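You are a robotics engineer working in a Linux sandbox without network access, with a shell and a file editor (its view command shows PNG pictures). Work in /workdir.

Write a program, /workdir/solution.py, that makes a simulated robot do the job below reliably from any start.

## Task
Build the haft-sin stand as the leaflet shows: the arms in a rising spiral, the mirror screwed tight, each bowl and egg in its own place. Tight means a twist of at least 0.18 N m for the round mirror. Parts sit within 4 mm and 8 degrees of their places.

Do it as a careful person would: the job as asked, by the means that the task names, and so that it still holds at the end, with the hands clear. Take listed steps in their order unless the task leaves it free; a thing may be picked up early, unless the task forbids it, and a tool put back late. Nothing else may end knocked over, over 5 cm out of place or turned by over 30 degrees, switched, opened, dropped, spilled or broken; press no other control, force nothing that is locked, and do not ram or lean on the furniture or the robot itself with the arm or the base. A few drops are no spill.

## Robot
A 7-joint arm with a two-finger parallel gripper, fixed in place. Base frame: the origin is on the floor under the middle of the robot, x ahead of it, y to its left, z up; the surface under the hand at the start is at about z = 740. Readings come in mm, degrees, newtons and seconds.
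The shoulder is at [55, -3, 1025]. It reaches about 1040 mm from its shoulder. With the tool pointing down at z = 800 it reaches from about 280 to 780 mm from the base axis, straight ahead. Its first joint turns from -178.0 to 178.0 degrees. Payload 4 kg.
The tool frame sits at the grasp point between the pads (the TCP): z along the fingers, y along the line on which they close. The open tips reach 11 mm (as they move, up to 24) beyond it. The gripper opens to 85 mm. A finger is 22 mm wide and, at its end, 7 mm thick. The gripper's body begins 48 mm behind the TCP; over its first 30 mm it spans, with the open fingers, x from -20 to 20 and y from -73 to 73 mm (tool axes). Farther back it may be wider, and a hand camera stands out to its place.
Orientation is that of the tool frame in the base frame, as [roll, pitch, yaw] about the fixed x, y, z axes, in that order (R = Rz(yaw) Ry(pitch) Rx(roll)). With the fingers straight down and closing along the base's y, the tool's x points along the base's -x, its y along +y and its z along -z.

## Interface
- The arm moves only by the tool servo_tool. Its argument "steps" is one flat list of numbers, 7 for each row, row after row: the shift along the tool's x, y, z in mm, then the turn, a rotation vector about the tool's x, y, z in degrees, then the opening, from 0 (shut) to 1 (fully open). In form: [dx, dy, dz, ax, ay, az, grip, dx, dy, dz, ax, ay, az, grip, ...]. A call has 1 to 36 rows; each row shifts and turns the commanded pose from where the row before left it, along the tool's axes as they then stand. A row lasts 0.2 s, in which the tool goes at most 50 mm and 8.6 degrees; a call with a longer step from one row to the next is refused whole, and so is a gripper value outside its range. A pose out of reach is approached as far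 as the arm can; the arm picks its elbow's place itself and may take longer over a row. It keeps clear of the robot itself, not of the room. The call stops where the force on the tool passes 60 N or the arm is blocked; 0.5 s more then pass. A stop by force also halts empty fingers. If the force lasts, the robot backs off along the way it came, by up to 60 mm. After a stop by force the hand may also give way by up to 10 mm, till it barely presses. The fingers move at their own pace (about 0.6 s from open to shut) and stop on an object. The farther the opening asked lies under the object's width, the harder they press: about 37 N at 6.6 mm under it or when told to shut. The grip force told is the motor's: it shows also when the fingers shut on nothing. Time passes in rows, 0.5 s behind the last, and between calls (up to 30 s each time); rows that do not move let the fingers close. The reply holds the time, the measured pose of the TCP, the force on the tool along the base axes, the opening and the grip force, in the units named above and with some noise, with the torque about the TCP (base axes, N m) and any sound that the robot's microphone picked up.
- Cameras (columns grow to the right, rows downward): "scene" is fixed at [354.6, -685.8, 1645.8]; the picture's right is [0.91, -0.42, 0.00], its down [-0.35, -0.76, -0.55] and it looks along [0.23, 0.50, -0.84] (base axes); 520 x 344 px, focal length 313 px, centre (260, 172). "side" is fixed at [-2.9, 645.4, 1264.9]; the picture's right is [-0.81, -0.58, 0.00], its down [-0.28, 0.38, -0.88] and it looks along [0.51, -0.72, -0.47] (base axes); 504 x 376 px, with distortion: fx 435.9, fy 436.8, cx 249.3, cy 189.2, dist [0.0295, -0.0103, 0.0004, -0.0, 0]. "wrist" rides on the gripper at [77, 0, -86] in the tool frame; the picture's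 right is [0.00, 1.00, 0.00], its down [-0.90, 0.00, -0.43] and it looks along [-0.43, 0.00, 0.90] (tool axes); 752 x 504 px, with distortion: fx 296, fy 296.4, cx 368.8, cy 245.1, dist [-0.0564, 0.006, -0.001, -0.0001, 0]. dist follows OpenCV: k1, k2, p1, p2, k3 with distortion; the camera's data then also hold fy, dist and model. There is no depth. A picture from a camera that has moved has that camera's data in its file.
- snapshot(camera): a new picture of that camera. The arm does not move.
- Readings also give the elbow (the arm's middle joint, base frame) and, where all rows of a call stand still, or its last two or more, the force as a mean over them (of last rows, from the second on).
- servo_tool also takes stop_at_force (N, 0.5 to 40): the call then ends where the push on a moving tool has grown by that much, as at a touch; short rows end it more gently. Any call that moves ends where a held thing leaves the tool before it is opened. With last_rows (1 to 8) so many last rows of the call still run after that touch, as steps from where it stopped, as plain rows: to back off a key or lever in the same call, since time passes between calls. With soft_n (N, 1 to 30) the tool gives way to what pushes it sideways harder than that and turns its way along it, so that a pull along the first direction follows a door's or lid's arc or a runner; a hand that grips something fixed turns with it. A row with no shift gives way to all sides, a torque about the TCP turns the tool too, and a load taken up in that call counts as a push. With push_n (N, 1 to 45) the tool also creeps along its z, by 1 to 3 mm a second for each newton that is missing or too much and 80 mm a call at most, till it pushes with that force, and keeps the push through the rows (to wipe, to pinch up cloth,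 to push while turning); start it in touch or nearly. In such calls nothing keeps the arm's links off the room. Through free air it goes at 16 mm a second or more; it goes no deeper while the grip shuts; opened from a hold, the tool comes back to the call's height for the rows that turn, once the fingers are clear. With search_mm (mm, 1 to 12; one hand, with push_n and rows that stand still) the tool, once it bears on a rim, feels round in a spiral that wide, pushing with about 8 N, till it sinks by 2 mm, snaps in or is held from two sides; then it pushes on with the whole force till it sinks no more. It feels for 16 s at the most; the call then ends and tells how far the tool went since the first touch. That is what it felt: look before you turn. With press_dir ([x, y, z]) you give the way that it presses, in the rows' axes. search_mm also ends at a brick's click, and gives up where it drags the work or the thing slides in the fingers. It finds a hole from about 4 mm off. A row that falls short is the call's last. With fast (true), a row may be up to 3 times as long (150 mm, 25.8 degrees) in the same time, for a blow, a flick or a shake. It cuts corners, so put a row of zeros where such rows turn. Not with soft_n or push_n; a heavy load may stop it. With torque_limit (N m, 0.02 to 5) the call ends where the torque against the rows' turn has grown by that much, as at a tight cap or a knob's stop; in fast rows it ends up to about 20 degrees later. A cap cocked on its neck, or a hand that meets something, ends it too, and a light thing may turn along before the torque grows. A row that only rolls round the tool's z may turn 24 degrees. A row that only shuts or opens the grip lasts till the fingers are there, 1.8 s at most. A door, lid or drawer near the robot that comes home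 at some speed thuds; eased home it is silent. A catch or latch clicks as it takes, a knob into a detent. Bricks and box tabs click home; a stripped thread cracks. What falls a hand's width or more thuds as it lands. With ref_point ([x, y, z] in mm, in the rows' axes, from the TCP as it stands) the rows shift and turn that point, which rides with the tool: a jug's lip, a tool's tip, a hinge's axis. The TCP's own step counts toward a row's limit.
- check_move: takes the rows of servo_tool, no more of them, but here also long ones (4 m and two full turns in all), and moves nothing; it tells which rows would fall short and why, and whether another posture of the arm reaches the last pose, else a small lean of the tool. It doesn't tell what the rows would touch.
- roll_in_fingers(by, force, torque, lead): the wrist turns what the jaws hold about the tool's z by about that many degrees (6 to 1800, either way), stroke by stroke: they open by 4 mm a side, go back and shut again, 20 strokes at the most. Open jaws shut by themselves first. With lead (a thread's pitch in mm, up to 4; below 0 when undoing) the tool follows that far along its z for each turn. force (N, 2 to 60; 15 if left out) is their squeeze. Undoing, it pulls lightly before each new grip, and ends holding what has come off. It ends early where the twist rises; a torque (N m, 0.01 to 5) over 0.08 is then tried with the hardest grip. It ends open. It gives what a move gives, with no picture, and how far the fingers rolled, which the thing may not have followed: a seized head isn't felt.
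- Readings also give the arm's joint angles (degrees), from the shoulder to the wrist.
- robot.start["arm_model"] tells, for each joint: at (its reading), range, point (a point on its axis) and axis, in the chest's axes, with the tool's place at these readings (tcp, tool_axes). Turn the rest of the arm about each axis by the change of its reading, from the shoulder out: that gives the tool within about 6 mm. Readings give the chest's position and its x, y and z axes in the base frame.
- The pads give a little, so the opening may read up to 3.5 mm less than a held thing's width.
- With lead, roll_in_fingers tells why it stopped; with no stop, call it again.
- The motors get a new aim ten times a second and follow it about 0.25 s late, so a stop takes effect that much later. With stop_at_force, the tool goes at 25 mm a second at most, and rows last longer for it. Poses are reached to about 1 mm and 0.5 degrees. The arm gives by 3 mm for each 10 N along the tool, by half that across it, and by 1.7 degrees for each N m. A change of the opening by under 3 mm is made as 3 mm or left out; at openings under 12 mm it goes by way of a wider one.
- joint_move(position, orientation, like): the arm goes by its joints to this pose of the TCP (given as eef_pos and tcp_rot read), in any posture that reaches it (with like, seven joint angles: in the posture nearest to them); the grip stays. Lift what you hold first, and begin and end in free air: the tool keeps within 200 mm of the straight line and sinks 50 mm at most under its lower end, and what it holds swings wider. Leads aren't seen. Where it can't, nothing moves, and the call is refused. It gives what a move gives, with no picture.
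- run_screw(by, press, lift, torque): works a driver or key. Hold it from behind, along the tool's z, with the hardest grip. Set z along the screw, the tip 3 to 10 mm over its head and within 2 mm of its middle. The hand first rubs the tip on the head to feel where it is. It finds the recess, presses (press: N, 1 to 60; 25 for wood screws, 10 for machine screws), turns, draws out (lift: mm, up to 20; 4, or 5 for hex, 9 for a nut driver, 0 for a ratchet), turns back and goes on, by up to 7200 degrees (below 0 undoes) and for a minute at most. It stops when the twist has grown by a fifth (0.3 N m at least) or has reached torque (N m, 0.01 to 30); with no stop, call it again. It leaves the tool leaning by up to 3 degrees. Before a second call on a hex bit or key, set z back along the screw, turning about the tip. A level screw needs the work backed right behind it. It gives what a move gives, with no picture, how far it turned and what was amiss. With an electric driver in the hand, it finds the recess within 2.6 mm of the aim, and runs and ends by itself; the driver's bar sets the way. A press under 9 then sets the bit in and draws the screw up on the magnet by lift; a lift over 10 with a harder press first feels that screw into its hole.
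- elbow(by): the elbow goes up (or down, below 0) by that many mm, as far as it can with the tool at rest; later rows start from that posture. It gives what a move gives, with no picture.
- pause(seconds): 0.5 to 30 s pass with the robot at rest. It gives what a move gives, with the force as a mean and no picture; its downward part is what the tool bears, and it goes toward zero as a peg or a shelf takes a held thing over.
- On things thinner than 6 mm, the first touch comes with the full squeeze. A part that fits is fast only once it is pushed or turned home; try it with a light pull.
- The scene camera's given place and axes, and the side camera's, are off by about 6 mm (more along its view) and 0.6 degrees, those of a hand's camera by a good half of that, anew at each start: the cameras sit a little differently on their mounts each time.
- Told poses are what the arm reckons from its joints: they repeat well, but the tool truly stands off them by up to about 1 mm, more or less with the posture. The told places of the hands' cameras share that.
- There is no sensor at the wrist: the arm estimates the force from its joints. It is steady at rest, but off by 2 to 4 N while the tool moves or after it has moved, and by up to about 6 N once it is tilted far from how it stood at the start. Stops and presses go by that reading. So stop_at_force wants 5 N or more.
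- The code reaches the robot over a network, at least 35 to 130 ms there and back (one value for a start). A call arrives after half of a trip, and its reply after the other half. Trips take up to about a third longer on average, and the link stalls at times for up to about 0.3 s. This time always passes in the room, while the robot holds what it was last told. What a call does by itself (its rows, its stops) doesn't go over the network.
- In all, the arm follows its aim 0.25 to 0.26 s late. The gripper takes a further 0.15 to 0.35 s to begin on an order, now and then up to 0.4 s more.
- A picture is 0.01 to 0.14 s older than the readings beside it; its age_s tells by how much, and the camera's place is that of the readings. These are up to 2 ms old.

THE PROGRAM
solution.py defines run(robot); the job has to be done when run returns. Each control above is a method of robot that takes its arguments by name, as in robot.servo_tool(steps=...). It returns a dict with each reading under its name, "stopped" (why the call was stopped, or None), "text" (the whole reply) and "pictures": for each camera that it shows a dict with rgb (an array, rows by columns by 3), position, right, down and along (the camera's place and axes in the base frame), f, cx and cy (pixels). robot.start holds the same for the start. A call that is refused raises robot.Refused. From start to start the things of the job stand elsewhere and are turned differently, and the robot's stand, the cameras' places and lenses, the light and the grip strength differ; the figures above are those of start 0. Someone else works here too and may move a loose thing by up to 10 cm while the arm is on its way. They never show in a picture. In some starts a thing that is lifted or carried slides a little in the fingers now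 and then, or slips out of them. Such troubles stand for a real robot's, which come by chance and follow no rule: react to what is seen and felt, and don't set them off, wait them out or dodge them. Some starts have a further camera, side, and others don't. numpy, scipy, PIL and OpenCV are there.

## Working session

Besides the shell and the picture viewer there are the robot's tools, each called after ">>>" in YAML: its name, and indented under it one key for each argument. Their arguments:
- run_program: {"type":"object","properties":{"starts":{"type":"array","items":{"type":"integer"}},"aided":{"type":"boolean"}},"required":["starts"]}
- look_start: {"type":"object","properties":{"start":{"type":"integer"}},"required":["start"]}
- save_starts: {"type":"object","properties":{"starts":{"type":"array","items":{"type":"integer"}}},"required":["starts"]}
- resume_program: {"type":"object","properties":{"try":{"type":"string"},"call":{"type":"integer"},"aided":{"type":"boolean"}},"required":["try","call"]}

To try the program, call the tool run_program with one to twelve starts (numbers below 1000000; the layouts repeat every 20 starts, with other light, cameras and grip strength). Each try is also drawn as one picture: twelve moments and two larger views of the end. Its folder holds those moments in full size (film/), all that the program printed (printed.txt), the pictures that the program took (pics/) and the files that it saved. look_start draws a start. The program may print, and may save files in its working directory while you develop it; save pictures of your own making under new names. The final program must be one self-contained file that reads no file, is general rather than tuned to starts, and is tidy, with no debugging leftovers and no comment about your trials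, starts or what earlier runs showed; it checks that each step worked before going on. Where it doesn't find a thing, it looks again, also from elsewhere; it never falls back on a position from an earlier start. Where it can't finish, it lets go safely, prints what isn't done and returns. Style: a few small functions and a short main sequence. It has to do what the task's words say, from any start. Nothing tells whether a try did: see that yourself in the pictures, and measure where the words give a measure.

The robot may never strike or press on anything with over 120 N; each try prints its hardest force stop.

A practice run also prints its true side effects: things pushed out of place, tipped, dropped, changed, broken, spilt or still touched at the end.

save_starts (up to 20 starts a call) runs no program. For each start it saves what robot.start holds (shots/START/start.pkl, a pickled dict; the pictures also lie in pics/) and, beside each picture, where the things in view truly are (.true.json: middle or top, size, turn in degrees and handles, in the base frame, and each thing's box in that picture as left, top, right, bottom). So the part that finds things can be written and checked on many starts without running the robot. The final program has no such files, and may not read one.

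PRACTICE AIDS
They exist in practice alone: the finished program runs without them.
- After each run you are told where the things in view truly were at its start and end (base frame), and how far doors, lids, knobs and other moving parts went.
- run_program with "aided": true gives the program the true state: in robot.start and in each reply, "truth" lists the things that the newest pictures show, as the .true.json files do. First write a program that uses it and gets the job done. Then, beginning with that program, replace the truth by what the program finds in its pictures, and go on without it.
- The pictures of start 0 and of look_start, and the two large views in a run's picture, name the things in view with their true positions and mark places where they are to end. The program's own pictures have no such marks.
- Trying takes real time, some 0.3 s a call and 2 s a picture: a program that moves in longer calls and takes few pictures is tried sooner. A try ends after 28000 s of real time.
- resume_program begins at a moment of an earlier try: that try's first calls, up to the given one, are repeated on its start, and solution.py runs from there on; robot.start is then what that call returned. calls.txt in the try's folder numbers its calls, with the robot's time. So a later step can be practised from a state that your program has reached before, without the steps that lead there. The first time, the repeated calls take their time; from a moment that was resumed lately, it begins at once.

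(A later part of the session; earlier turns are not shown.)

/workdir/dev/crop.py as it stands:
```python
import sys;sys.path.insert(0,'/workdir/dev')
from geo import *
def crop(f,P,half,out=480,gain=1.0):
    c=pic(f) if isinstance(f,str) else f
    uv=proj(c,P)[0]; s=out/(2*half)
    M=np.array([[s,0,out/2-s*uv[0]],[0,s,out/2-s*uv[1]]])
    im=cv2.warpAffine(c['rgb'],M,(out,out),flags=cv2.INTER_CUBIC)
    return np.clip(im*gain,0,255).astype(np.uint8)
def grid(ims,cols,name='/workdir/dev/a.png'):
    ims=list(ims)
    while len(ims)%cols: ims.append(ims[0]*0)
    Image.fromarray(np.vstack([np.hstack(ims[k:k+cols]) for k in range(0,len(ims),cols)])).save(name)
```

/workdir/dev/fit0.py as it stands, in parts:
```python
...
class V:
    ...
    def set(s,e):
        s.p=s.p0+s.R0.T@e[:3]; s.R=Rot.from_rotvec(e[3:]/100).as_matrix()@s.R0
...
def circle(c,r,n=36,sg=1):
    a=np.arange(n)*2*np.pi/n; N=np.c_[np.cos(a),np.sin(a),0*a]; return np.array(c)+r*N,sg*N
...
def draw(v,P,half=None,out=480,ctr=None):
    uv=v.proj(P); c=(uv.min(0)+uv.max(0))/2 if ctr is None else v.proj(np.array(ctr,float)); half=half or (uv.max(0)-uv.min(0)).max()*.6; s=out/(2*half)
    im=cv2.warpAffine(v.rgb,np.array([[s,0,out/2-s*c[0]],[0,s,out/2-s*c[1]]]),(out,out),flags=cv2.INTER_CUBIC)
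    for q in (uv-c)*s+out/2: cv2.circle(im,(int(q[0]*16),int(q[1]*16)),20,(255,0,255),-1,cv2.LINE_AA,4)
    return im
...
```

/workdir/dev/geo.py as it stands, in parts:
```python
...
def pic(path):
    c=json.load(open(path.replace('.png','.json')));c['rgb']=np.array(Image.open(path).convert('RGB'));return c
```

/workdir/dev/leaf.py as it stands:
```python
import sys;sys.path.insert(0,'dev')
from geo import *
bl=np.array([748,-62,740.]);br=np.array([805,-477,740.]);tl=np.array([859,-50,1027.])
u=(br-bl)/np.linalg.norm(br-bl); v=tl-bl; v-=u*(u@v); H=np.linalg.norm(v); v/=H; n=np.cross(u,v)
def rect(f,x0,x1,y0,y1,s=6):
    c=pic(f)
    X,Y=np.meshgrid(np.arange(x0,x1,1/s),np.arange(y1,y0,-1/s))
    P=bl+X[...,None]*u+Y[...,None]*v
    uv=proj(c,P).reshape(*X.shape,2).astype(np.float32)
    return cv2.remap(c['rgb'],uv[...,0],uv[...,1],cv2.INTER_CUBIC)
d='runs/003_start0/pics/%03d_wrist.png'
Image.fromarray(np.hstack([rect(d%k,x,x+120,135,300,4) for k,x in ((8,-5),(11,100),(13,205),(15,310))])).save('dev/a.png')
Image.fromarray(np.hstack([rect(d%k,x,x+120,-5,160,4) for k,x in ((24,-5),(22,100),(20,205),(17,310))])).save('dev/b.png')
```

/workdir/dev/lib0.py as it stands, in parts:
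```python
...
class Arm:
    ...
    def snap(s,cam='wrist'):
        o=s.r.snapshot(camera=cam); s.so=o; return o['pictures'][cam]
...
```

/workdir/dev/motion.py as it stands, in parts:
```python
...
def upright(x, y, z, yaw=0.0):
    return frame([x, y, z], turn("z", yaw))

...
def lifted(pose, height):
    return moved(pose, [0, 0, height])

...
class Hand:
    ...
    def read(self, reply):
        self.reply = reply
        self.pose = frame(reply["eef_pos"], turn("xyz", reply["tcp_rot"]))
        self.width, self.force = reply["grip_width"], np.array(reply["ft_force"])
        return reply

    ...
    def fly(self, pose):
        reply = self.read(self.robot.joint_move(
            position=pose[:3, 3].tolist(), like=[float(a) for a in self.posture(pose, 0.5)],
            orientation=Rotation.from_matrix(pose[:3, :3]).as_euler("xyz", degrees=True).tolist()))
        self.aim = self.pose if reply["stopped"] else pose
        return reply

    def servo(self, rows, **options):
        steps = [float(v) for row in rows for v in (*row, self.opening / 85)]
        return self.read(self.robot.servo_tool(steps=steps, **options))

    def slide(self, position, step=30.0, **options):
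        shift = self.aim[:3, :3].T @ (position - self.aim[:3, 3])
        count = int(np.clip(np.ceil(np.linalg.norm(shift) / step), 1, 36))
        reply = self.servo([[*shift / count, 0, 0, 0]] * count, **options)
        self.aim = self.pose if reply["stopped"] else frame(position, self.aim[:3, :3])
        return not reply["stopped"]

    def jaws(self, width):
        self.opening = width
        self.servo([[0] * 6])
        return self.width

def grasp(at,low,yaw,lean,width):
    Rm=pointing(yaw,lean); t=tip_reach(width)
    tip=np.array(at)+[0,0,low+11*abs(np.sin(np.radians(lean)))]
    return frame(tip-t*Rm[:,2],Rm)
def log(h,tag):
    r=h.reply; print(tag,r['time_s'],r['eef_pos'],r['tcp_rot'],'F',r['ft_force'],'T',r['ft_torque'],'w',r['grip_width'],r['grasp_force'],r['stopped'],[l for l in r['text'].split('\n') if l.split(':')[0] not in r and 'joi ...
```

>>> resume_program:
  try: "012_start0"
  call: 122

```text
start 0: the program ran to its end; ended at 474 s after 85 calls; force stops 0; side effects: none; picture: runs/013_start0/film.png
truly, at the start (base frame, mm): marble base middle [578.0, -100.0, 814.0], turned -88.0 degrees; ring arm middle [412.0, 252.0, 753.0], turned 180.0 degrees; ring arm middle [410.0, 189.0, 753.0], turned 0.0 degrees; ring arm middle [412.0, 126.0, 753.0], turned 180.0 degrees; ring arm middle [410.0, 315.0, 753.0], turned 0.0 degrees; ring arm middle [577.0, 315.0, 753.0], turned 180.0 degrees; ring arm middle [574.0, 252.0, 753.0], turned 0.0 degrees; ring arm middle [576.0, 188.0, 753.0], turned 180.0 degrees; small bowl of garlic middle [582.0, -464.0, 776.0], turned -85.0 degrees; small bowl of wheat sprouts middle [487.0, -386.0, 774.0], turned -85.0 degrees; small bowl of samanu pudding middle [566.0, -292.0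, 762.0], turned -85.0 degrees; small bowl of senjed berries middle [391.0, -308.0, 766.0], turned -85.0 degrees; small bowl of apple middle [495.0, -472.0, 776.0], turned -85.0 degrees; small bowl of sumac middle [574.0, -378.0, 766.0], turned -85.0 degrees; small bowl of coins middle [479.0, -300.0, 764.0], turned -85.0 degrees; red painted egg middle [330.0, -432.0, 773.0], turned -85.0 degrees
truly, at the end (base frame, mm): marble base middle [578.0, -100.0, 814.0], turned -88.0 degrees; ring arm middle [585.0, -101.0, 783.0], turned -177.0 degrees; ring arm middle [603.0, -134.0, 797.0], turned -126.0 degrees; ring arm middle [640.0, -141.0, 811.0], turned -74.0 degrees; ring arm middle [668.0, -116.0, 824.0], turned -24.0 degrees; ring arm middle [667.0, -78.0, 837.0], turned 28.0 degrees; ring arm middle [636.0, -55.0, 851.0], turned 79.0 degrees; ring arm middle [600.0, -65.0, 865.0], turned 131.0 degrees; small bowl of garlic middle [582.0, -464.0, 776.0], turned -85.0 degrees; small bowl of wheat sprouts middle [487.0, -386.0, 774.0], turned -85.0 degrees; small bowl of samanu pudding middle [566.0, -292.0, 762.0], turned -85.0 degrees; small bowl of senjed berries middle [391.0, -308.0, 766.0], turned -85.0 degrees; small bowl of apple middle [495.0, -472.0, 776.0], turned -85.0 degrees; small bowl of sumac middle [574.0, -378.0, 766.0], turned -85.0 degrees; small bowl of coins middle [479.0, -300.0, 764.0], turned -85.0 degrees; red painted egg middle [330.0, -432.0, 773.0], turned -85.0 degrees
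, 0.0] w 27.6 36.3 None []
more 5 1 416.3 [627.9, -97.5, 908.1] [179.8, 0.2, -39.7] F [-2.3, 2.0, 13.7] T [0.07, 0.46, 0.18] w 27.6 37.2 None []
more 5 2 418.1 [628.1, -97.4, 908.0] [179.9, 0.1, -69.9] F [-1.3, 1.5, 11.6] T [-0.14, 0.23, 0.25] w 27.6 36.8 None []
more 5 3 419.9 [628.0, -97.5, 908.1] [179.9, 0.2, -99.9] F [-0.4, 1.6, 12.3] T [0.0, 0.37, 0.18] w 27.6 37.2 None []
more 5 4 421.6 [628.2, -97.6, 908.0] [179.9, 0.2, -129.6] F [-1.6, 1.9, 11.8] T [-0.27, 0.4, 0.07] w 27.6 36.5 None []
more 5 5 423.6 [628.4, -97.8, 907.9] [179.9, 0.3, -160.0] F [-1.2, 1.2, 12.4] T [0.23, 0.42, 0.09] w 27.6 36.6 None []
grip 435.6 [628.7, -97.8, 908.6] [180.0, -0.2, 19.9] F [1.4, 1.1, 2.0] T [0.0, 0.08, 0.09] w 27.6 36.5 None []
more 6 0 437.4 [628.8, -98.1, 908.5] [179.9, -0.2, -9.8] F [-0.4, 1.5, 12.1] T [-0.04, 0.21, 0.17] w 27.6 37.2 None []
more 6 1 439.2 [628.6, -98.3, 908.3] [179.9, -0.3, -39.8] F [0.9, 1.3, 11.9] T [-0.08, 0.45, 0.14] w 27.6 37.1 None []
more 6 2 440.9 [628.4, -98.5, 908.2] [179.9, -0.2, -70.0] F [-1.2, 2.1, 13.0] T [-0.04, 0.34, 0.08] w 27.6 36.9 None []
more 6 3 442.7 [628.1, -98.5, 908.1] [179.9, -0.2, -99.7] F [-1.4, 1.7, 12.3] T [-0.02, 0.44, 0.16] w 27.6 37.1 None []
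more 6 4 444.5 [627.8, -98.4, 908.0] [-180.0, 0.1, -129.9] F [-2.2, 1.4, 12.7] T [-0.05, 0.2, 0.18] w 27.6 36.8 None []
more 6 5 446.3 [627.6, -98.1, 907.7] [179.8, 0.2, -159.9] F [-3.6, 2.1, 13.6] T [0.0, 0.26, 0.13] w 27.6 36.5 None []
grip 458.7 [627.9, -97.9, 908.3] [179.8, -0.1, 20.0] F [1.2, 0.2, 1.6] T [-0.31, 0.05, 0.06] w 27.6 36.4 None []
more 7 0 460.4 [627.7, -97.7, 908.3] [179.8, -0.1, -10.0] F [-0.8, 0.6, 12.6] T [0.04, 0.44, 0.03] w 27.6 36.8 None []
more 7 1 462.2 [627.8, -97.6, 908.2] [179.8, -0.1, -39.7] F [-0.4, 0.6, 13.3] T [0.03, 0.62, 0.18] w 27.6 37.3 None []
more 7 2 464.0 [628.0, -97.5, 908.1] [179.8, -0.1, -69.7] F [-2.0, 0.8, 12.1] T [0.1, 0.11, 0.07] w 27.6 36.6 None []
more 7 3 465.8 [628.2, -97.5, 908.0] [179.8, -0.1, -99.9] F [-0.5, 1.7, 12.7] T [0.03, 0.27, 0.16] w 27.6 37.4 None []
more 7 4 467.5 [628.4, -97.7, 907.9] [179.8, 0.0, -129.6] F [-0.6, 1.9, 13.1] T [-0.08, 0.3, 0.07] w 27.6 36.8 None []
more 7 5 469.3 [628.5, -97.8, 907.8] [179.7, 0.0, -160.0] F [0.1, 2.4, 12.5] T [-0.1, 0.56, -0.1] w 27.6 36.6 None []
pause 470.9 [628.5, -97.8, 907.8] [179.7, 0.1, -160.0] F [0.0, 2.5, 12.6] T [-0.09, 0.55, -0.1] w 27.6 37.3 None []
open 472.8 [628.4, -97.8, 907.8] [179.7, 0.0, -160.1] F [1.8, 0.3, -0.7] T [-0.1, 0.37, -0.1] w 66.8 0.1 None []
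```

```bash
cd /workdir/dev; awk '{print $1,$2,$3,$4,$5,$6,$7,$10,$14,$18}' ../runs/013_start0/printed.txt | grep -v '^more . [1234]' | head -40; cat > m4.py <<'EOF'
from fit0 import *
import glob,sys
cam=np.array([1.98,-.87,.9,.14,-.23,-.42])
ims=[]
for f in sys.argv[1:]:
    v=V(pic(f)); v.set(cam)
    P=np.vstack([circle([628.1,-98.4,z],r,24)[0] for r,z in ((14,877.9),(14,895.9),(17,874))])
    P=P[((v.p-[628.1,-98.4,0])[:2]*(P[:,:2]-[628.1,-98.4])).sum(1)>0]
    ims.append(draw(v,P,half=55,out=380,ctr=[628.1,-98.4,885]))
grid(ims,4)
EOF
python3 m4.py $(ls ../runs/012_start0/pics/*wrist.png | tail -3) $(ls ../runs/013_start0/pics/*wrist.png | tail -10| head -9)
```

```text
grip 297.7 [627.7, -98.1, 908.5] [-179.9, 0.3, [1.2, [-0.06, 27.6
more 0 0 299.4 [627.6, -97.8, 908.5] -9.9] 10.7] 0.13]
more 0 5 308.4 [628.7, -97.7, 907.9] -159.8] 12.5] 0.24]
grip 320.4 [627.5, -97.9, 908.6] [-179.9, 0.0, [0.3, [-0.02, 27.6
more 1 0 322.2 [627.5, -97.8, 908.3] -9.7] 12.9] 0.21]
more 1 5 331.9 [628.5, -97.7, 907.9] -159.6] 12.7] -0.07]
grip 344.1 [627.4, -98.2, 908.5] [180.0, 0.0, [-2.0, [0.16, 27.6
more 2 0 345.9 [627.2, -97.7, 908.3] -9.8] 11.2] 0.16]
more 2 5 354.8 [629.0, -97.5, 908.0] -159.6] 12.2] 0.28]
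grip 366.4 [628.5, -97.7, 908.5] [-179.8, 0.2, [0.7, [0.12, 27.6
more 3 0 368.2 [628.4, -97.8, 908.3] -9.9] 11.1] 0.19]
more 3 5 377.1 [627.9, -97.9, 907.9] -159.8] 11.5] 0.12]
grip 389.3 [627.7, -98.0, 908.5] [-180.0, 0.1, [-1.8, [0.16, 27.6
more 4 0 391.5 [627.6, -97.8, 908.4] -9.7] 11.6] 0.16]
more 4 5 400.8 [628.7, -97.5, 907.7] -159.7] 11.2] 0.19]
grip 412.7 [627.7, -98.0, 908.4] [179.9, 0.2, [0.0, [-0.02, 27.6
more 5 0 414.5 [627.8, -97.7, 908.2] -10.1] 11.7] 0.0]
more 5 5 423.6 [628.4, -97.8, 907.9] -160.0] 12.4] 0.09]
grip 435.6 [628.7, -97.8, 908.6] [180.0, -0.2, [1.4, [0.0, 27.6
more 6 0 437.4 [628.8, -98.1, 908.5] -9.8] 12.1] 0.17]
more 6 5 446.3 [627.6, -98.1, 907.7] -159.9] 13.6] 0.13]
grip 458.7 [627.9, -97.9, 908.3] [179.8, -0.1, [1.2, [-0.31, 27.6
more 7 0 460.4 [627.7, -97.7, 908.3] -10.0] 12.6] 0.03]
more 7 5 469.3 [628.5, -97.8, 907.8] -160.0] 12.5] -0.1]
pause 470.9 [628.5, -97.8, 907.8] [179.7, 0.1, [0.0, [-0.09, 27.6
open 472.8 [628.4, -97.8, 907.8] [179.7, 0.0, [1.8, [-0.1, 66.8
```

View /workdir/dev/a.png

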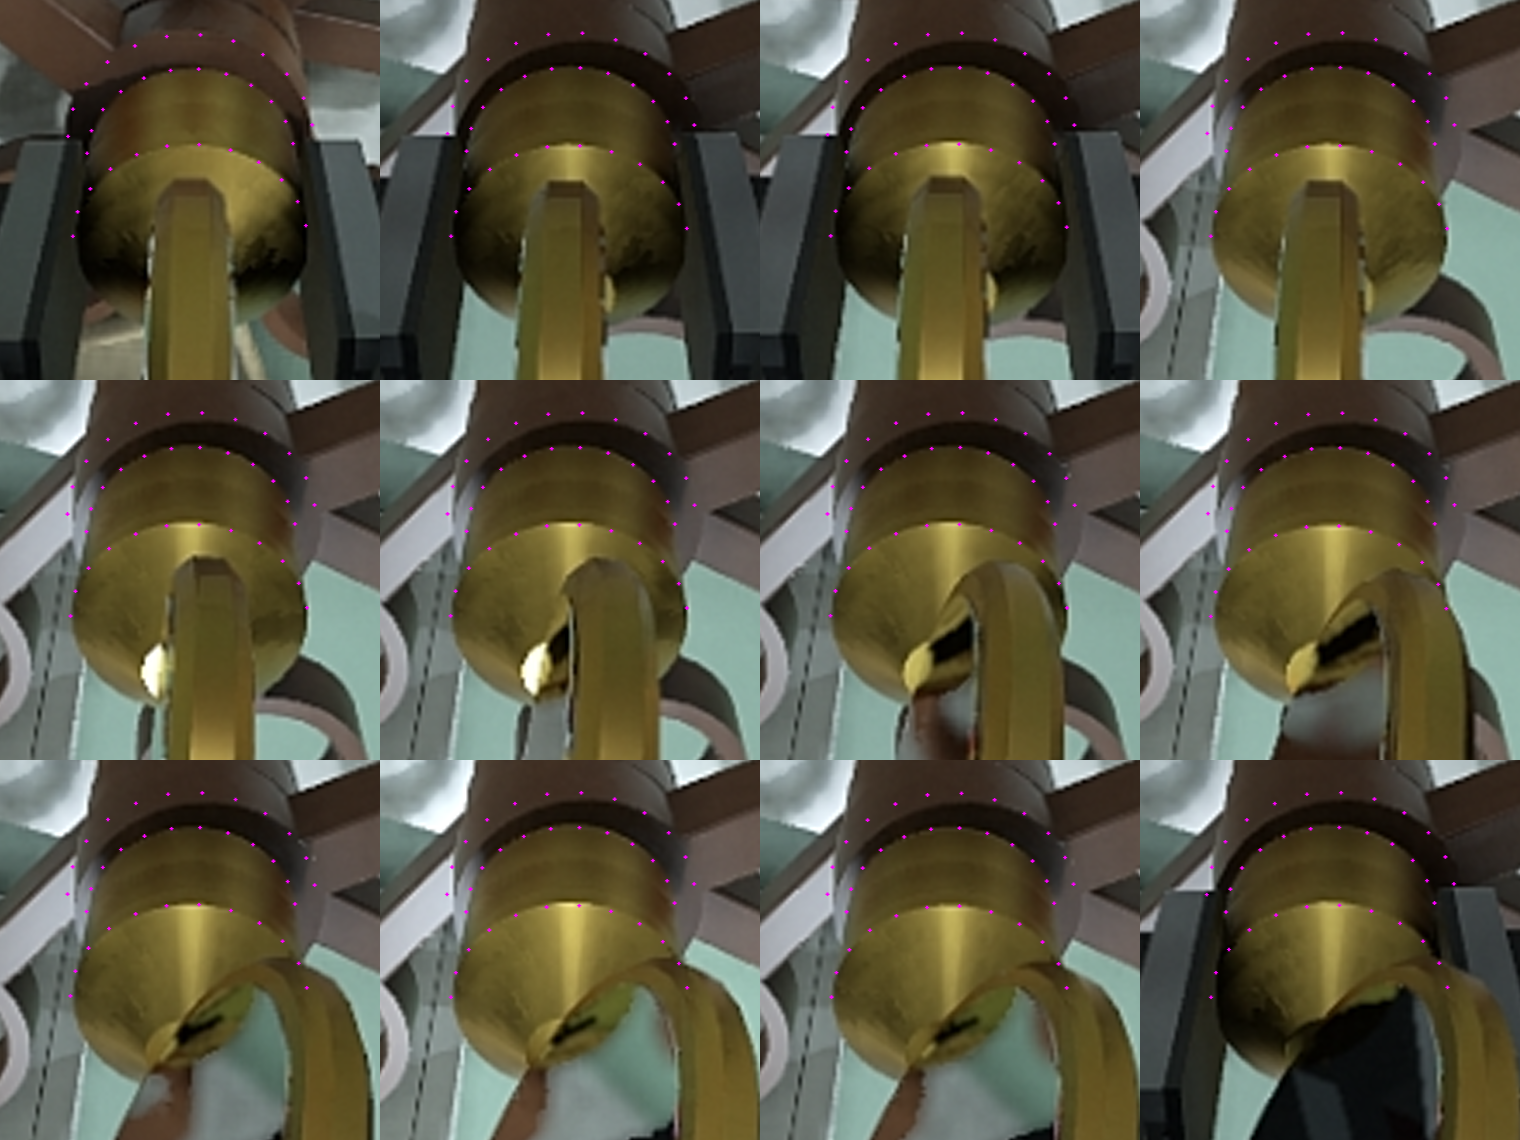

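```bash
cd /workdir; python3 dev/leaf.py; python3 -c "
from PIL import Image
import numpy as np
a=np.array(Image.open('dev/a.png'));b=np.array(Image.open('dev/b.png'))
Image.fromarray(np.vstack([a,b])).save('dev/a.png')"
```

```text
(no output)
```

View /workdir/dev/a.png

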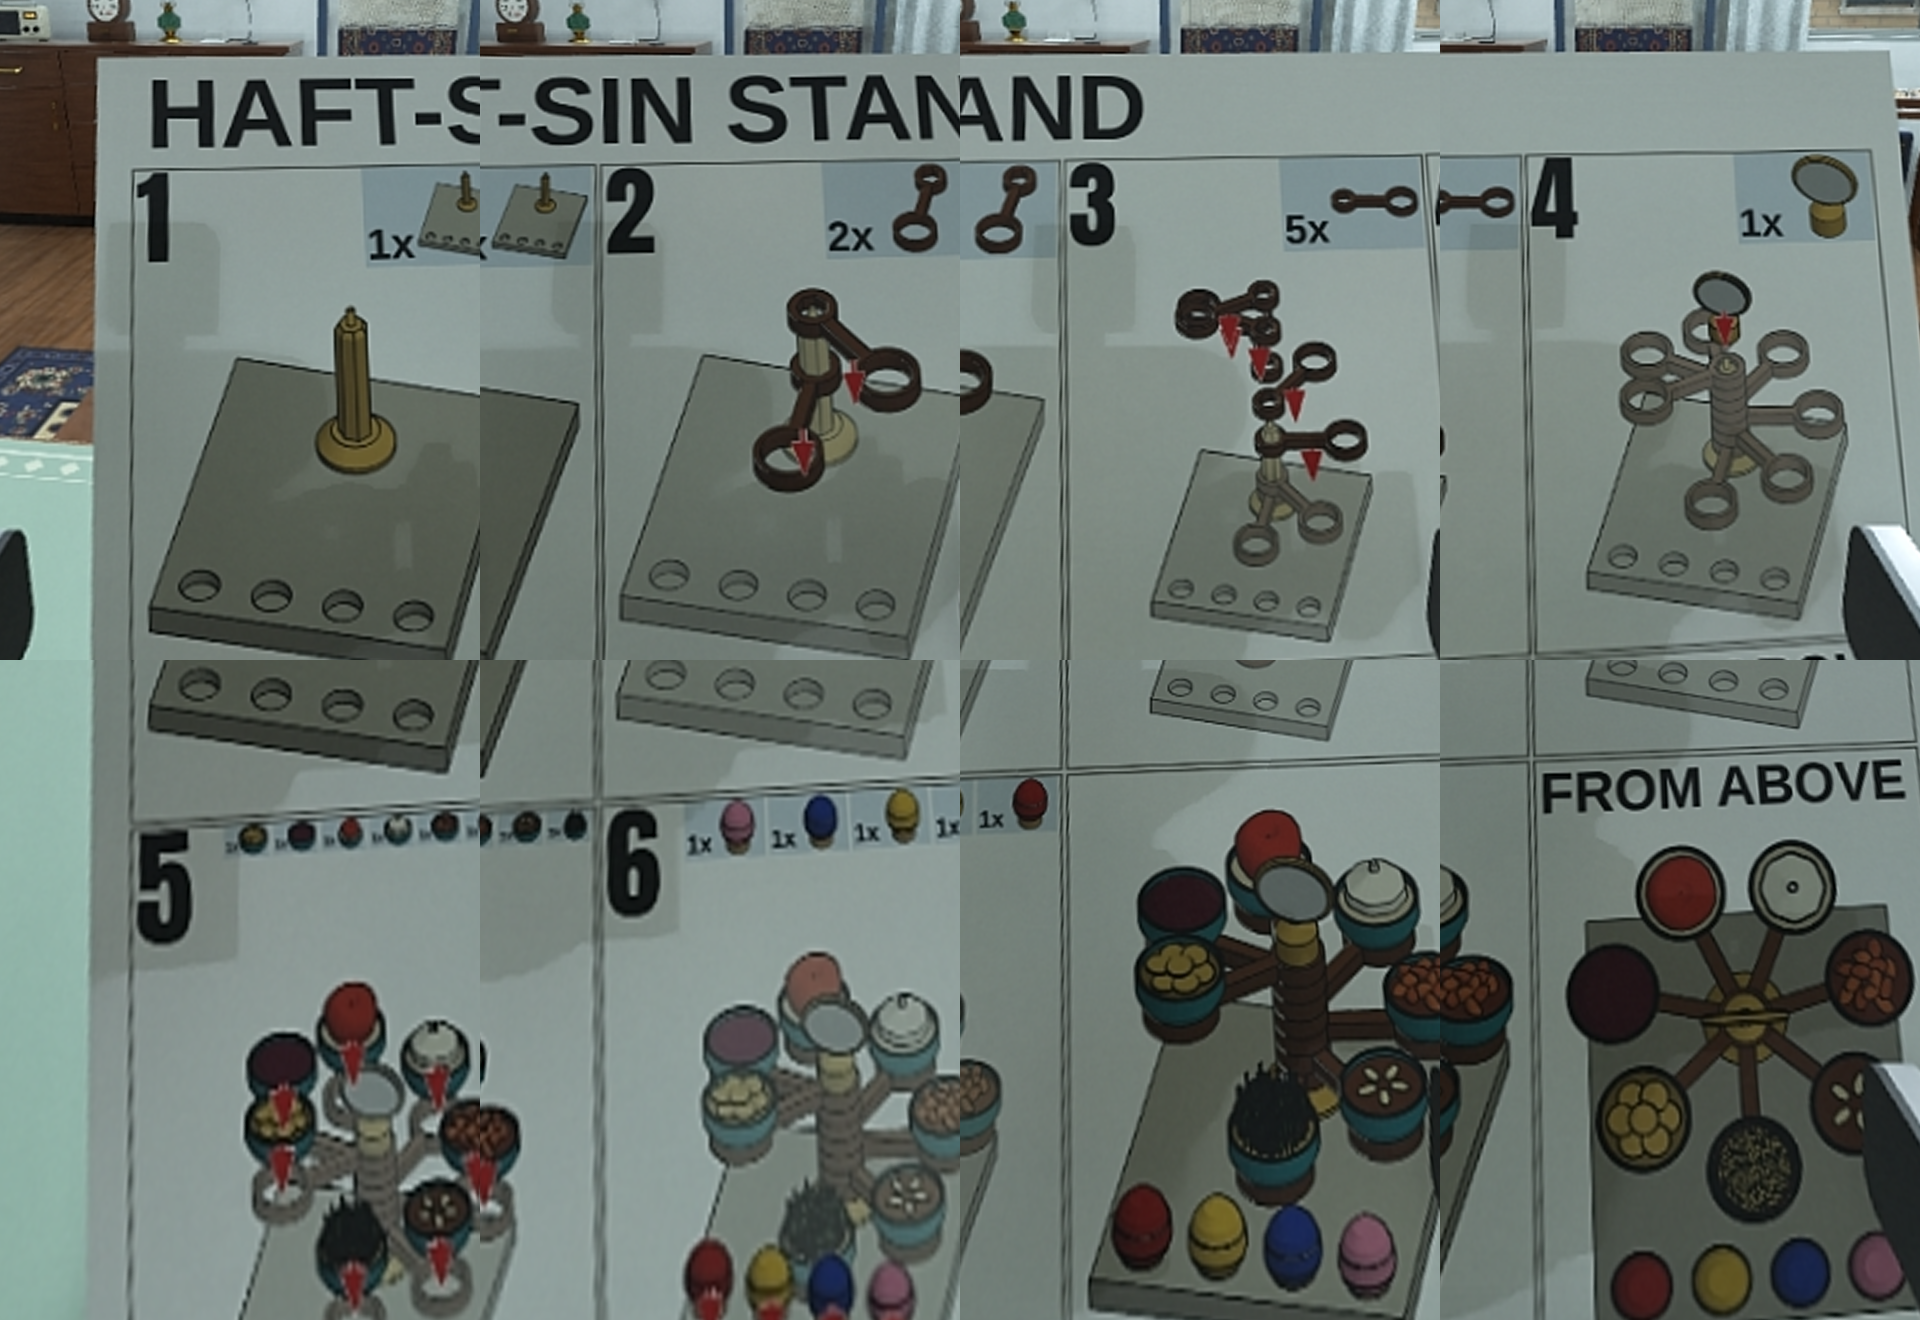

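```bash
cd /workdir; sed -n '/def run/,$p' runs/008_start0/solution.py; python3 - <<'EOF'
import re
s=open('/workdir/dev/motion.py').read()
s=s[:s.index('def log(')]+'''def log(h,tag):
    r=h.reply; known=('time_s','eef_pos','tcp_rot','ft_force','ft_torque','grip_width','grasp_force','joint angles','elbow','chest position','chest axes')
    print(tag,r['time_s'],r['eef_pos'],r['tcp_rot'],'F',r['ft_force'],'T',r['ft_torque'],'w',r['grip_width'],[l for l in r['text'].split('\\n') if l.split(':')[0] not in known and 'joints allow' not in l])
'''
open('/workdir/dev/motion.py','w').write(s)
EOF
cp dev/motion.py solution.py; cat >> solution.py <<'EOF'
def run(robot):
    h=Hand(robot); snap=lambda: robot.snapshot(camera='wrist')
    post=np.array([628.1,-98.4,0]); g=grasp([0,0,0],8,0,0,28)
    m=upright(404.5,-450,746,95.5)
    h.fly(lifted(m@g,130)); h.jaws(44); h.slide((m@g)[:3,3]); h.jaws(0); log(h,'grip'); snap()
    h.slide((m@g)[:3,3]+[0,0,170])
    s=upright(*post[:2],874,110)
    h.fly(lifted(s@g,40)); h.fly(lifted(s@g,19)); log(h,'over'); snap()
    h.slide((s@g)[:3,3]-[0,0,6],step=1,stop_at_force=6); log(h,'touch'); snap()
    for k in range(6):
        for j in range(6):
            h.servo([[0,0,0,0,0,7.5]]*4+[[0]*6]*2,push_n=5,torque_limit=.45); log(h,'more %d %d'%(k,j))
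            if h.reply['stopped']: break
        if h.reply['stopped']: break
        z=h.pose[2,3]
        h.jaws(66); snap(); h.fly(lifted(upright(*post[:2],0,110)@g,z-g[2,3])); h.jaws(0); log(h,'grip')
    h.read(robot.pause(seconds=1)); log(h,'pause'); snap()
    h.jaws(66); log(h,'open'); snap()
    h.aim=h.pose; h.slide(h.pose[:3,3]+[0,0,90])
EOF
```

```text
def run(robot):
    h=Hand(robot); snap=lambda: robot.snapshot(camera='wrist')
    post=np.array([628.1,-98.4,0])
    m=upright(404.5,-450,746,95.5); g=grasp([0,0,0],8,0,0,28)
    h.fly(lifted(m@g,100)); h.jaws(44)
    h.slide((m@g)[:3,3],stop_at_force=8); log(h,'down')
    h.jaws(0); log(h,'grip'); snap()
    h.slide(lifted(m@g,170)[:3,3]); log(h,'up'); snap()
    s=upright(*post[:2],874,80)
    h.fly(lifted(s@g,45)); h.fly(lifted(s@g,20)); log(h,'over'); snap()
    h.slide((s@g)[:3,3],step=2,stop_at_force=6); log(h,'touch %.1f'%(h.pose[2,3]-(s@g)[2,3])); snap()
    for k in range(3):
        for j in range(3):
            h.servo([[0,0,0,0,0,7.5]]*8,push_n=4,torque_limit=.3); log(h,'turn %.1f'%(h.pose[2,3]-(s@g)[2,3])); print(h.reply['joint angles'])
        z=h.pose[2,3]
        h.jaws(66); log(h,'open'); snap()
        h.fly(lifted(s@g,z-(s@g)[2,3])); log(h,'back')
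        h.jaws(0); log(h,'grip')
```

>>> run_program:
  starts: [0]
  aided: true

```text
start 0: the program ran to its end; ended at 173 s after 76 calls; force stops 0; side effects: none; picture: runs/014_start0/film.png
truly, at the start (base frame, mm): marble base middle [578.0, -100.0, 814.0], turned -88.0 degrees; ring arm middle [412.0, 252.0, 753.0], turned 180.0 degrees; ring arm middle [410.0, 189.0, 753.0], turned 0.0 degrees; ring arm middle [412.0, 126.0, 753.0], turned 180.0 degrees; ring arm middle [410.0, 315.0, 753.0], turned 0.0 degrees; ring arm middle [577.0, 315.0, 753.0], turned 180.0 degrees; ring arm middle [574.0, 252.0, 753.0], turned 0.0 degrees; ring arm middle [576.0, 188.0, 753.0], turned 180.0 degrees; small bowl of garlic middle [582.0, -464.0, 776.0], turned -85.0 degrees; small bowl of wheat sprouts middle [487.0, -386.0, 774.0], turned -85.0 degrees; small bowl of samanu pudding middle [566.0, -292.0, 762.0], turned -85.0 degrees; small bowl of senjed berries middle [391.0, -308.0, 766.0], turned -85.0 degrees; small bowl of apple middle [495.0, -472.0, 776.0], turned -85.0 degrees; small bowl of sumac middle [574.0, -378.0, 766.0], turned -85.0 degrees; small bowl of coins middle [479.0, -300.0, 764.0], turned -85.0 degrees; red painted egg middle [330.0, -432.0, 773.0], turned -85.0 degrees
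truly, at the end (base frame, mm): marble base middle [578.0, -100.0, 814.0], turned -88.0 degrees; ring arm middle [412.0, 252.0, 753.0], turned 180.0 degrees; ring arm middle [410.0, 189.0, 753.0], turned 0.0 degrees; ring arm middle [412.0, 126.0, 753.0], turned 180.0 degrees; ring arm middle [410.0, 315.0, 753.0], turned 0.0 degrees; ring arm middle [577.0, 315.0, 753.0], turned 180.0 degrees; ring arm middle [574.0, 252.0, 753.0], turned 0.0 degrees; ring arm middle [576.0, 188.0, 753.0], turned 180.0 degrees; small bowl of garlic middle [582.0, -464.0, 776.0], turned -85.0 degrees; small bowl of wheat sprouts middle [487.0, -386.0, 774.0], turned -85.0 degrees; small bowl of samanu pudding middle [566.0, -292.0, 762.0], turned -85.0 degrees; small bowl of senjed berries middle [391.0, -308.0, 766.0], turned -85.0 degrees; small bowl of apple middle [495.0, -472.0, 776.0], turned -85.0 degrees; small bowl of sumac middle [574.0, -378.0, 766.0], turned -85.0 degrees; small bowl of coins middle [479.0, -300.0, 764.0], turned -85.0 degrees; red painted egg middle [330.0, -432.0, 773.0], turned -85.0 degrees
5 109.9 [628.0, -97.7, 908.5] [179.8, -0.1, -69.9] F [1.2, 1.4, 6.8] T [-0.13, 0.36, -0.03] w 27.6 ['mean force: [1.45, 1.4, 6.18]']
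grip 122.0 [628.1, -98.3, 909.2] [179.8, 0.2, 109.9] F [0.9, -0.8, -0.1] T [0.08, -0.16, 0.11] w 27.6 ['mean force: [0.59, -0.71, -0.32]']
more 4 0 123.8 [627.9, -98.3, 909.1] [179.8, 0.2, 80.1] F [-1.0, 1.0, 5.7] T [-0.16, 0.21, 0.19] w 27.6 ['mean force: [-0.67, 0.96, 4.88]']
more 4 1 125.5 [627.7, -98.2, 909.0] [179.8, 0.2, 50.3] F [-0.3, -0.8, 5.5] T [0.28, 0.3, -0.01] w 27.6 ['mean force: [-0.16, -0.73, 4.51]']
more 4 2 127.3 [627.6, -98.0, 908.9] [179.8, 0.1, 20.2] F [-1.6, 1.0, 5.8] T [-0.2, 0.25, 0.14] w 27.6 ['mean force: [-1.59, 0.93, 5.82]']
more 4 3 129.1 [627.4, -97.6, 908.6] [179.8, 0.1, -9.7] F [-2.3, 0.2, 4.9] T [0.07, 0.09, 0.03] w 27.6 ['mean force: [-2.35, 0.29, 4.9]']
more 4 4 130.8 [627.6, -97.5, 908.5] [179.8, 0.1, -39.6] F [-1.9, 1.7, 5.4] T [0.05, 0.05, 0.12] w 27.6 ['mean force: [-1.87, 1.85, 5.42]']
more 4 5 132.6 [627.8, -97.4, 908.4] [179.8, 0.1, -69.8] F [-1.2, 0.9, 6.0] T [0.23, 0.21, 0.1] w 27.6 ['mean force: [-1.02, 1.07, 5.85]']
grip 144.8 [628.4, -99.2, 909.2] [179.6, 0.0, 110.0] F [0.0, -1.8, -0.2] T [-0.01, -0.12, 0.07] w 27.6 ['mean force: [-0.26, -0.65, -0.36]']
more 5 0 146.5 [627.6, -99.0, 909.0] [179.6, 0.0, 79.9] F [-0.3, -2.0, 3.0] T [0.0, 0.08, 0.2] w 27.6 ['mean force: [-1.53, -1.74, 4.72]']
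more 5 1 148.3 [627.1, -98.7, 908.9] [179.7, 0.1, 49.9] F [-4.0, -2.2, 3.9] T [0.03, 0.11, 0.14] w 27.6 ['mean force: [-4.43, -1.93, 4.54]']
more 5 2 150.1 [626.7, -98.2, 909.0] [179.7, 0.0, 19.9] F [-0.5, -2.0, 5.6] T [-0.13, 0.53, 0.23] w 27.6 ['mean force: [-0.58, -1.96, 5.56]']
more 5 3 151.8 [626.8, -97.6, 908.7] [179.7, 0.1, -10.0] F [-2.7, -0.6, 3.9] T [0.02, 0.1, 0.1] w 27.6 ['mean force: [-2.84, -0.37, 4.81]']
more 5 4 153.6 [627.1, -97.1, 908.6] [179.7, 0.1, -39.6] F [-1.8, 0.2, 5.3] T [-0.1, 0.26, 0.02] w 27.6 ['mean force: [-1.84, 0.17, 5.28]']
more 5 5 155.4 [627.6, -96.9, 908.4] [179.8, 0.0, -69.8] F [0.2, -0.1, 5.4] T [0.04, 0.61, 0.14] w 27.6 ['mean force: [0.13, 0.04, 5.34]']
grip 168.2 [628.1, -98.0, 909.1] [179.9, 0.1, 110.0] F [0.2, -0.1, 2.4] T [-0.1, 0.1, 0.16] w 27.6 ['mean force: [0.27, 0.11, 1.53]']
pause 169.8 [628.1, -98.0, 909.1] [179.9, 0.1, 110.0] F [0.1, -0.1, 2.4] T [-0.09, 0.07, 0.15] w 27.6 ['mean force: [0.19, -0.09, 2.34]']
open 171.1 [628.0, -98.0, 908.6] [179.8, 0.1, 110.0] F [0.4, -0.5, 1.7] T [-0.01, 0.14, 0.14] w 65.6 ['mean force: [0.36, -0.36, 2.11]']
```

```bash
cd /workdir/dev; head -12 ../runs/014_start0/printed.txt | cut -c1-250; grep -v "mean force: [^']*'\]$" ../runs/014_start0/printed.txt | cut -c1-250;  python3 m4.py $(ls ../runs/014_start0/pics/*wrist.png | tail -10)
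```

```text
grip 19.2 [404.3, -449.6, 778.1] [179.8, -0.1, 95.5] F [1.2, -1.0, -0.5] T [0.0, 0.34, 0.33] w 28.0 ['mean force: [1.29, -1.11, -0.6]']
over 24.6 [628.1, -98.3, 924.7] [-179.9, -0.2, 110.0] F [1.5, -1.3, -1.3] T [0.08, 0.17, 0.07] w 28.0 []
touch 29.4 [628.2, -98.1, 910.1] [-180.0, -0.1, 110.0] F [2.0, 0.1, 0.6] T [0.01, 0.18, 0.18] w 28.0 ["stopped in row 20: the force on the tool changed by as much as was asked; the commanded pose now lies on the row's line, as far along as the tool g
more 0 0 31.2 [628.0, -98.2, 910.0] [-180.0, -0.1, 80.0] F [-0.2, 0.0, 3.8] T [-0.04, 0.19, 0.18] w 28.0 ['mean force: [-0.02, -0.03, 3.31]']
more 0 1 33.0 [627.9, -98.1, 909.9] [-180.0, -0.1, 50.0] F [-0.4, 0.7, 3.8] T [-0.2, 0.01, 0.27] w 28.0 ['mean force: [-0.23, 0.54, 3.52]']
more 0 2 34.8 [627.8, -98.0, 909.8] [-180.0, -0.2, 20.0] F [1.5, -0.3, 3.6] T [-0.01, 0.45, 0.08] w 28.0 ['mean force: [1.45, -0.36, 3.64]']
more 0 3 36.6 [627.8, -97.9, 909.7] [180.0, -0.2, -10.1] F [0.3, -1.2, 3.4] T [0.16, 0.1, 0.25] w 28.0 ['mean force: [0.22, -1.11, 3.25]']
more 0 4 38.3 [627.9, -97.8, 909.7] [180.0, -0.1, -40.0] F [1.2, 0.5, 2.7] T [-0.09, 0.31, 0.05] w 28.0 ['mean force: [1.22, 0.58, 2.61]']
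more 0 5 40.5 [628.0, -97.7, 909.6] [180.0, -0.1, -69.9] F [0.9, 0.7, 3.7] T [0.01, 0.28, 0.12] w 28.0 ['mean force: [0.97, 0.76, 3.76]']
grip 52.6 [628.4, -98.4, 909.6] [-179.7, 0.0, 110.1] F [2.4, -0.1, -0.4] T [-0.14, 0.13, 0.13] w 27.6 ['mean force: [1.91, -0.29, -0.27]']
more 1 0 54.4 [627.9, -98.5, 909.5] [-180.0, -0.2, 79.9] F [0.6, -0.7, 5.8] T [0.11, 0.51, 0.15] w 27.6 ['mean force: [0.61, -0.68, 5.07]']
more 1 1 56.1 [627.7, -98.5, 909.3] [-179.9, -0.3, 49.9] F [-0.6, 0.5, 6.1] T [-0.12, 0.25, 0.01] w 27.6 ['mean force: [-0.45, 0.6, 5.49]']
over 24.6 [628.1, -98.3, 924.7] [-179.9, -0.2, 110.0] F [1.5, -1.3, -1.3] T [0.08, 0.17, 0.07] w 28.0 []
touch 29.4 [628.2, -98.1, 910.1] [-180.0, -0.1, 110.0] F [2.0, 0.1, 0.6] T [0.01, 0.18, 0.18] w 28.0 ["stopped in row 20: the force on the tool changed by as much as was asked; the commanded pose now lies on the row's line, as far along as the tool g
```

View /workdir/dev/a.png

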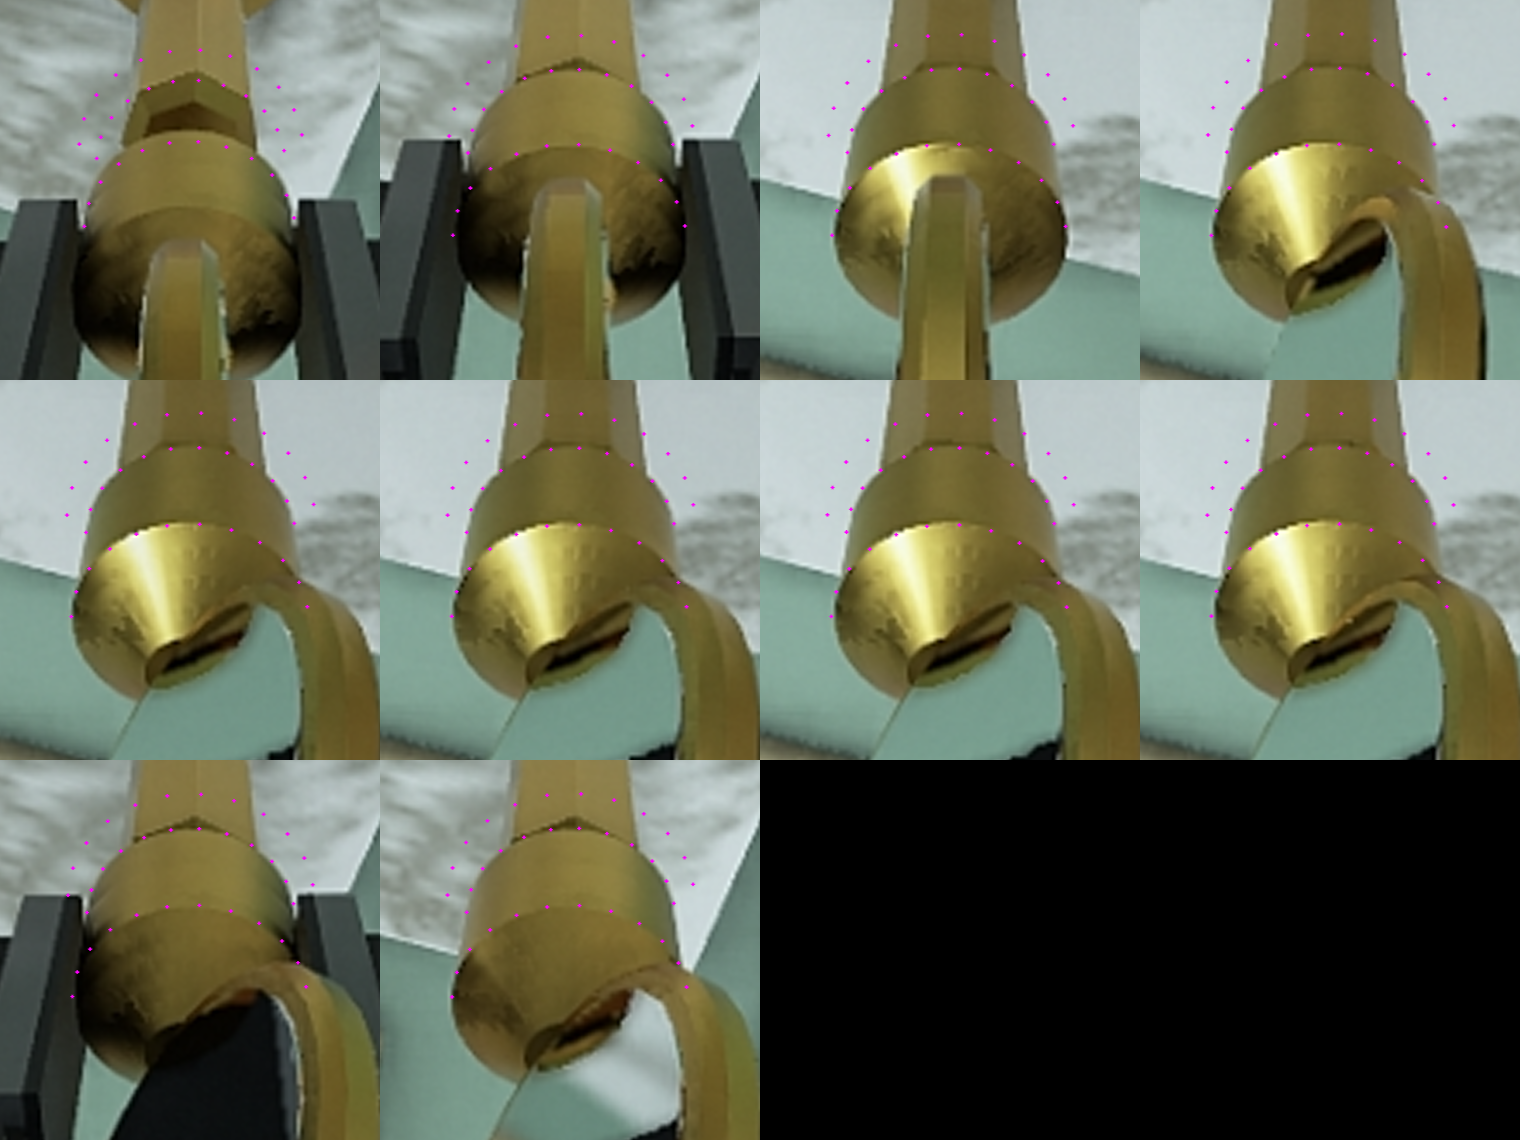

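```bash
cd /workdir; sed -n 1,14p runs/014_start0/calls.txt;  cp dev/motion.py solution.py; cat >> solution.py <<'EOF'
def run(robot):
    h=Hand(robot); snap=lambda: robot.snapshot(camera='wrist')
    post=np.array([628.1,-98.4,0]); g=grasp([0,0,0],8,0,0,28)
    def pull(tag):
        h.aim=h.pose; z=h.pose[:3,3].copy()
        h.slide(z+[0,0,6],step=1,stop_at_force=7); h.read(robot.pause(seconds=.5)); log(h,'pull '+tag); snap()
        h.aim=h.pose; h.slide(z-[0,0,3],step=1,stop_at_force=7); log(h,'down')
    pull('0')
    for j in range(4):
        h.servo([[0,0,0,0,0,7.5]]*8,push_n=6); log(h,'cw'); pull('cw%d'%j)
    for k in range(4):
        for j in range(3):
            h.servo([[0,0,0,0,0,-7.5]]*8,push_n=6,torque_limit=.45); log(h,'ccw %d %d'%(k,j))
        pull('ccw')
        z=h.pose[2,3]
        h.jaws(66); snap(); h.fly(lifted(upright(*post[:2],0,-130)@g,z-g[2,3])); h.jaws(0); log(h,'grip')
    h.jaws(66); log(h,'open'); snap()
    h.aim=h.pose; h.slide(h.pose[:3,3]+[0,0,90])
EOF
```

```text
1 14.3 s joint_move
2 15.7 s servo_tool
3 17.3 s servo_tool
4 19.2 s servo_tool
5 19.3 s snapshot
6 21.1 s servo_tool
7 23.7 s joint_move
8 24.6 s joint_move
9 24.7 s snapshot
10 29.4 s servo_tool
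11 29.4 s snapshot
12 31.2 s servo_tool
13 33.0 s servo_tool
14 34.8 s servo_tool
```

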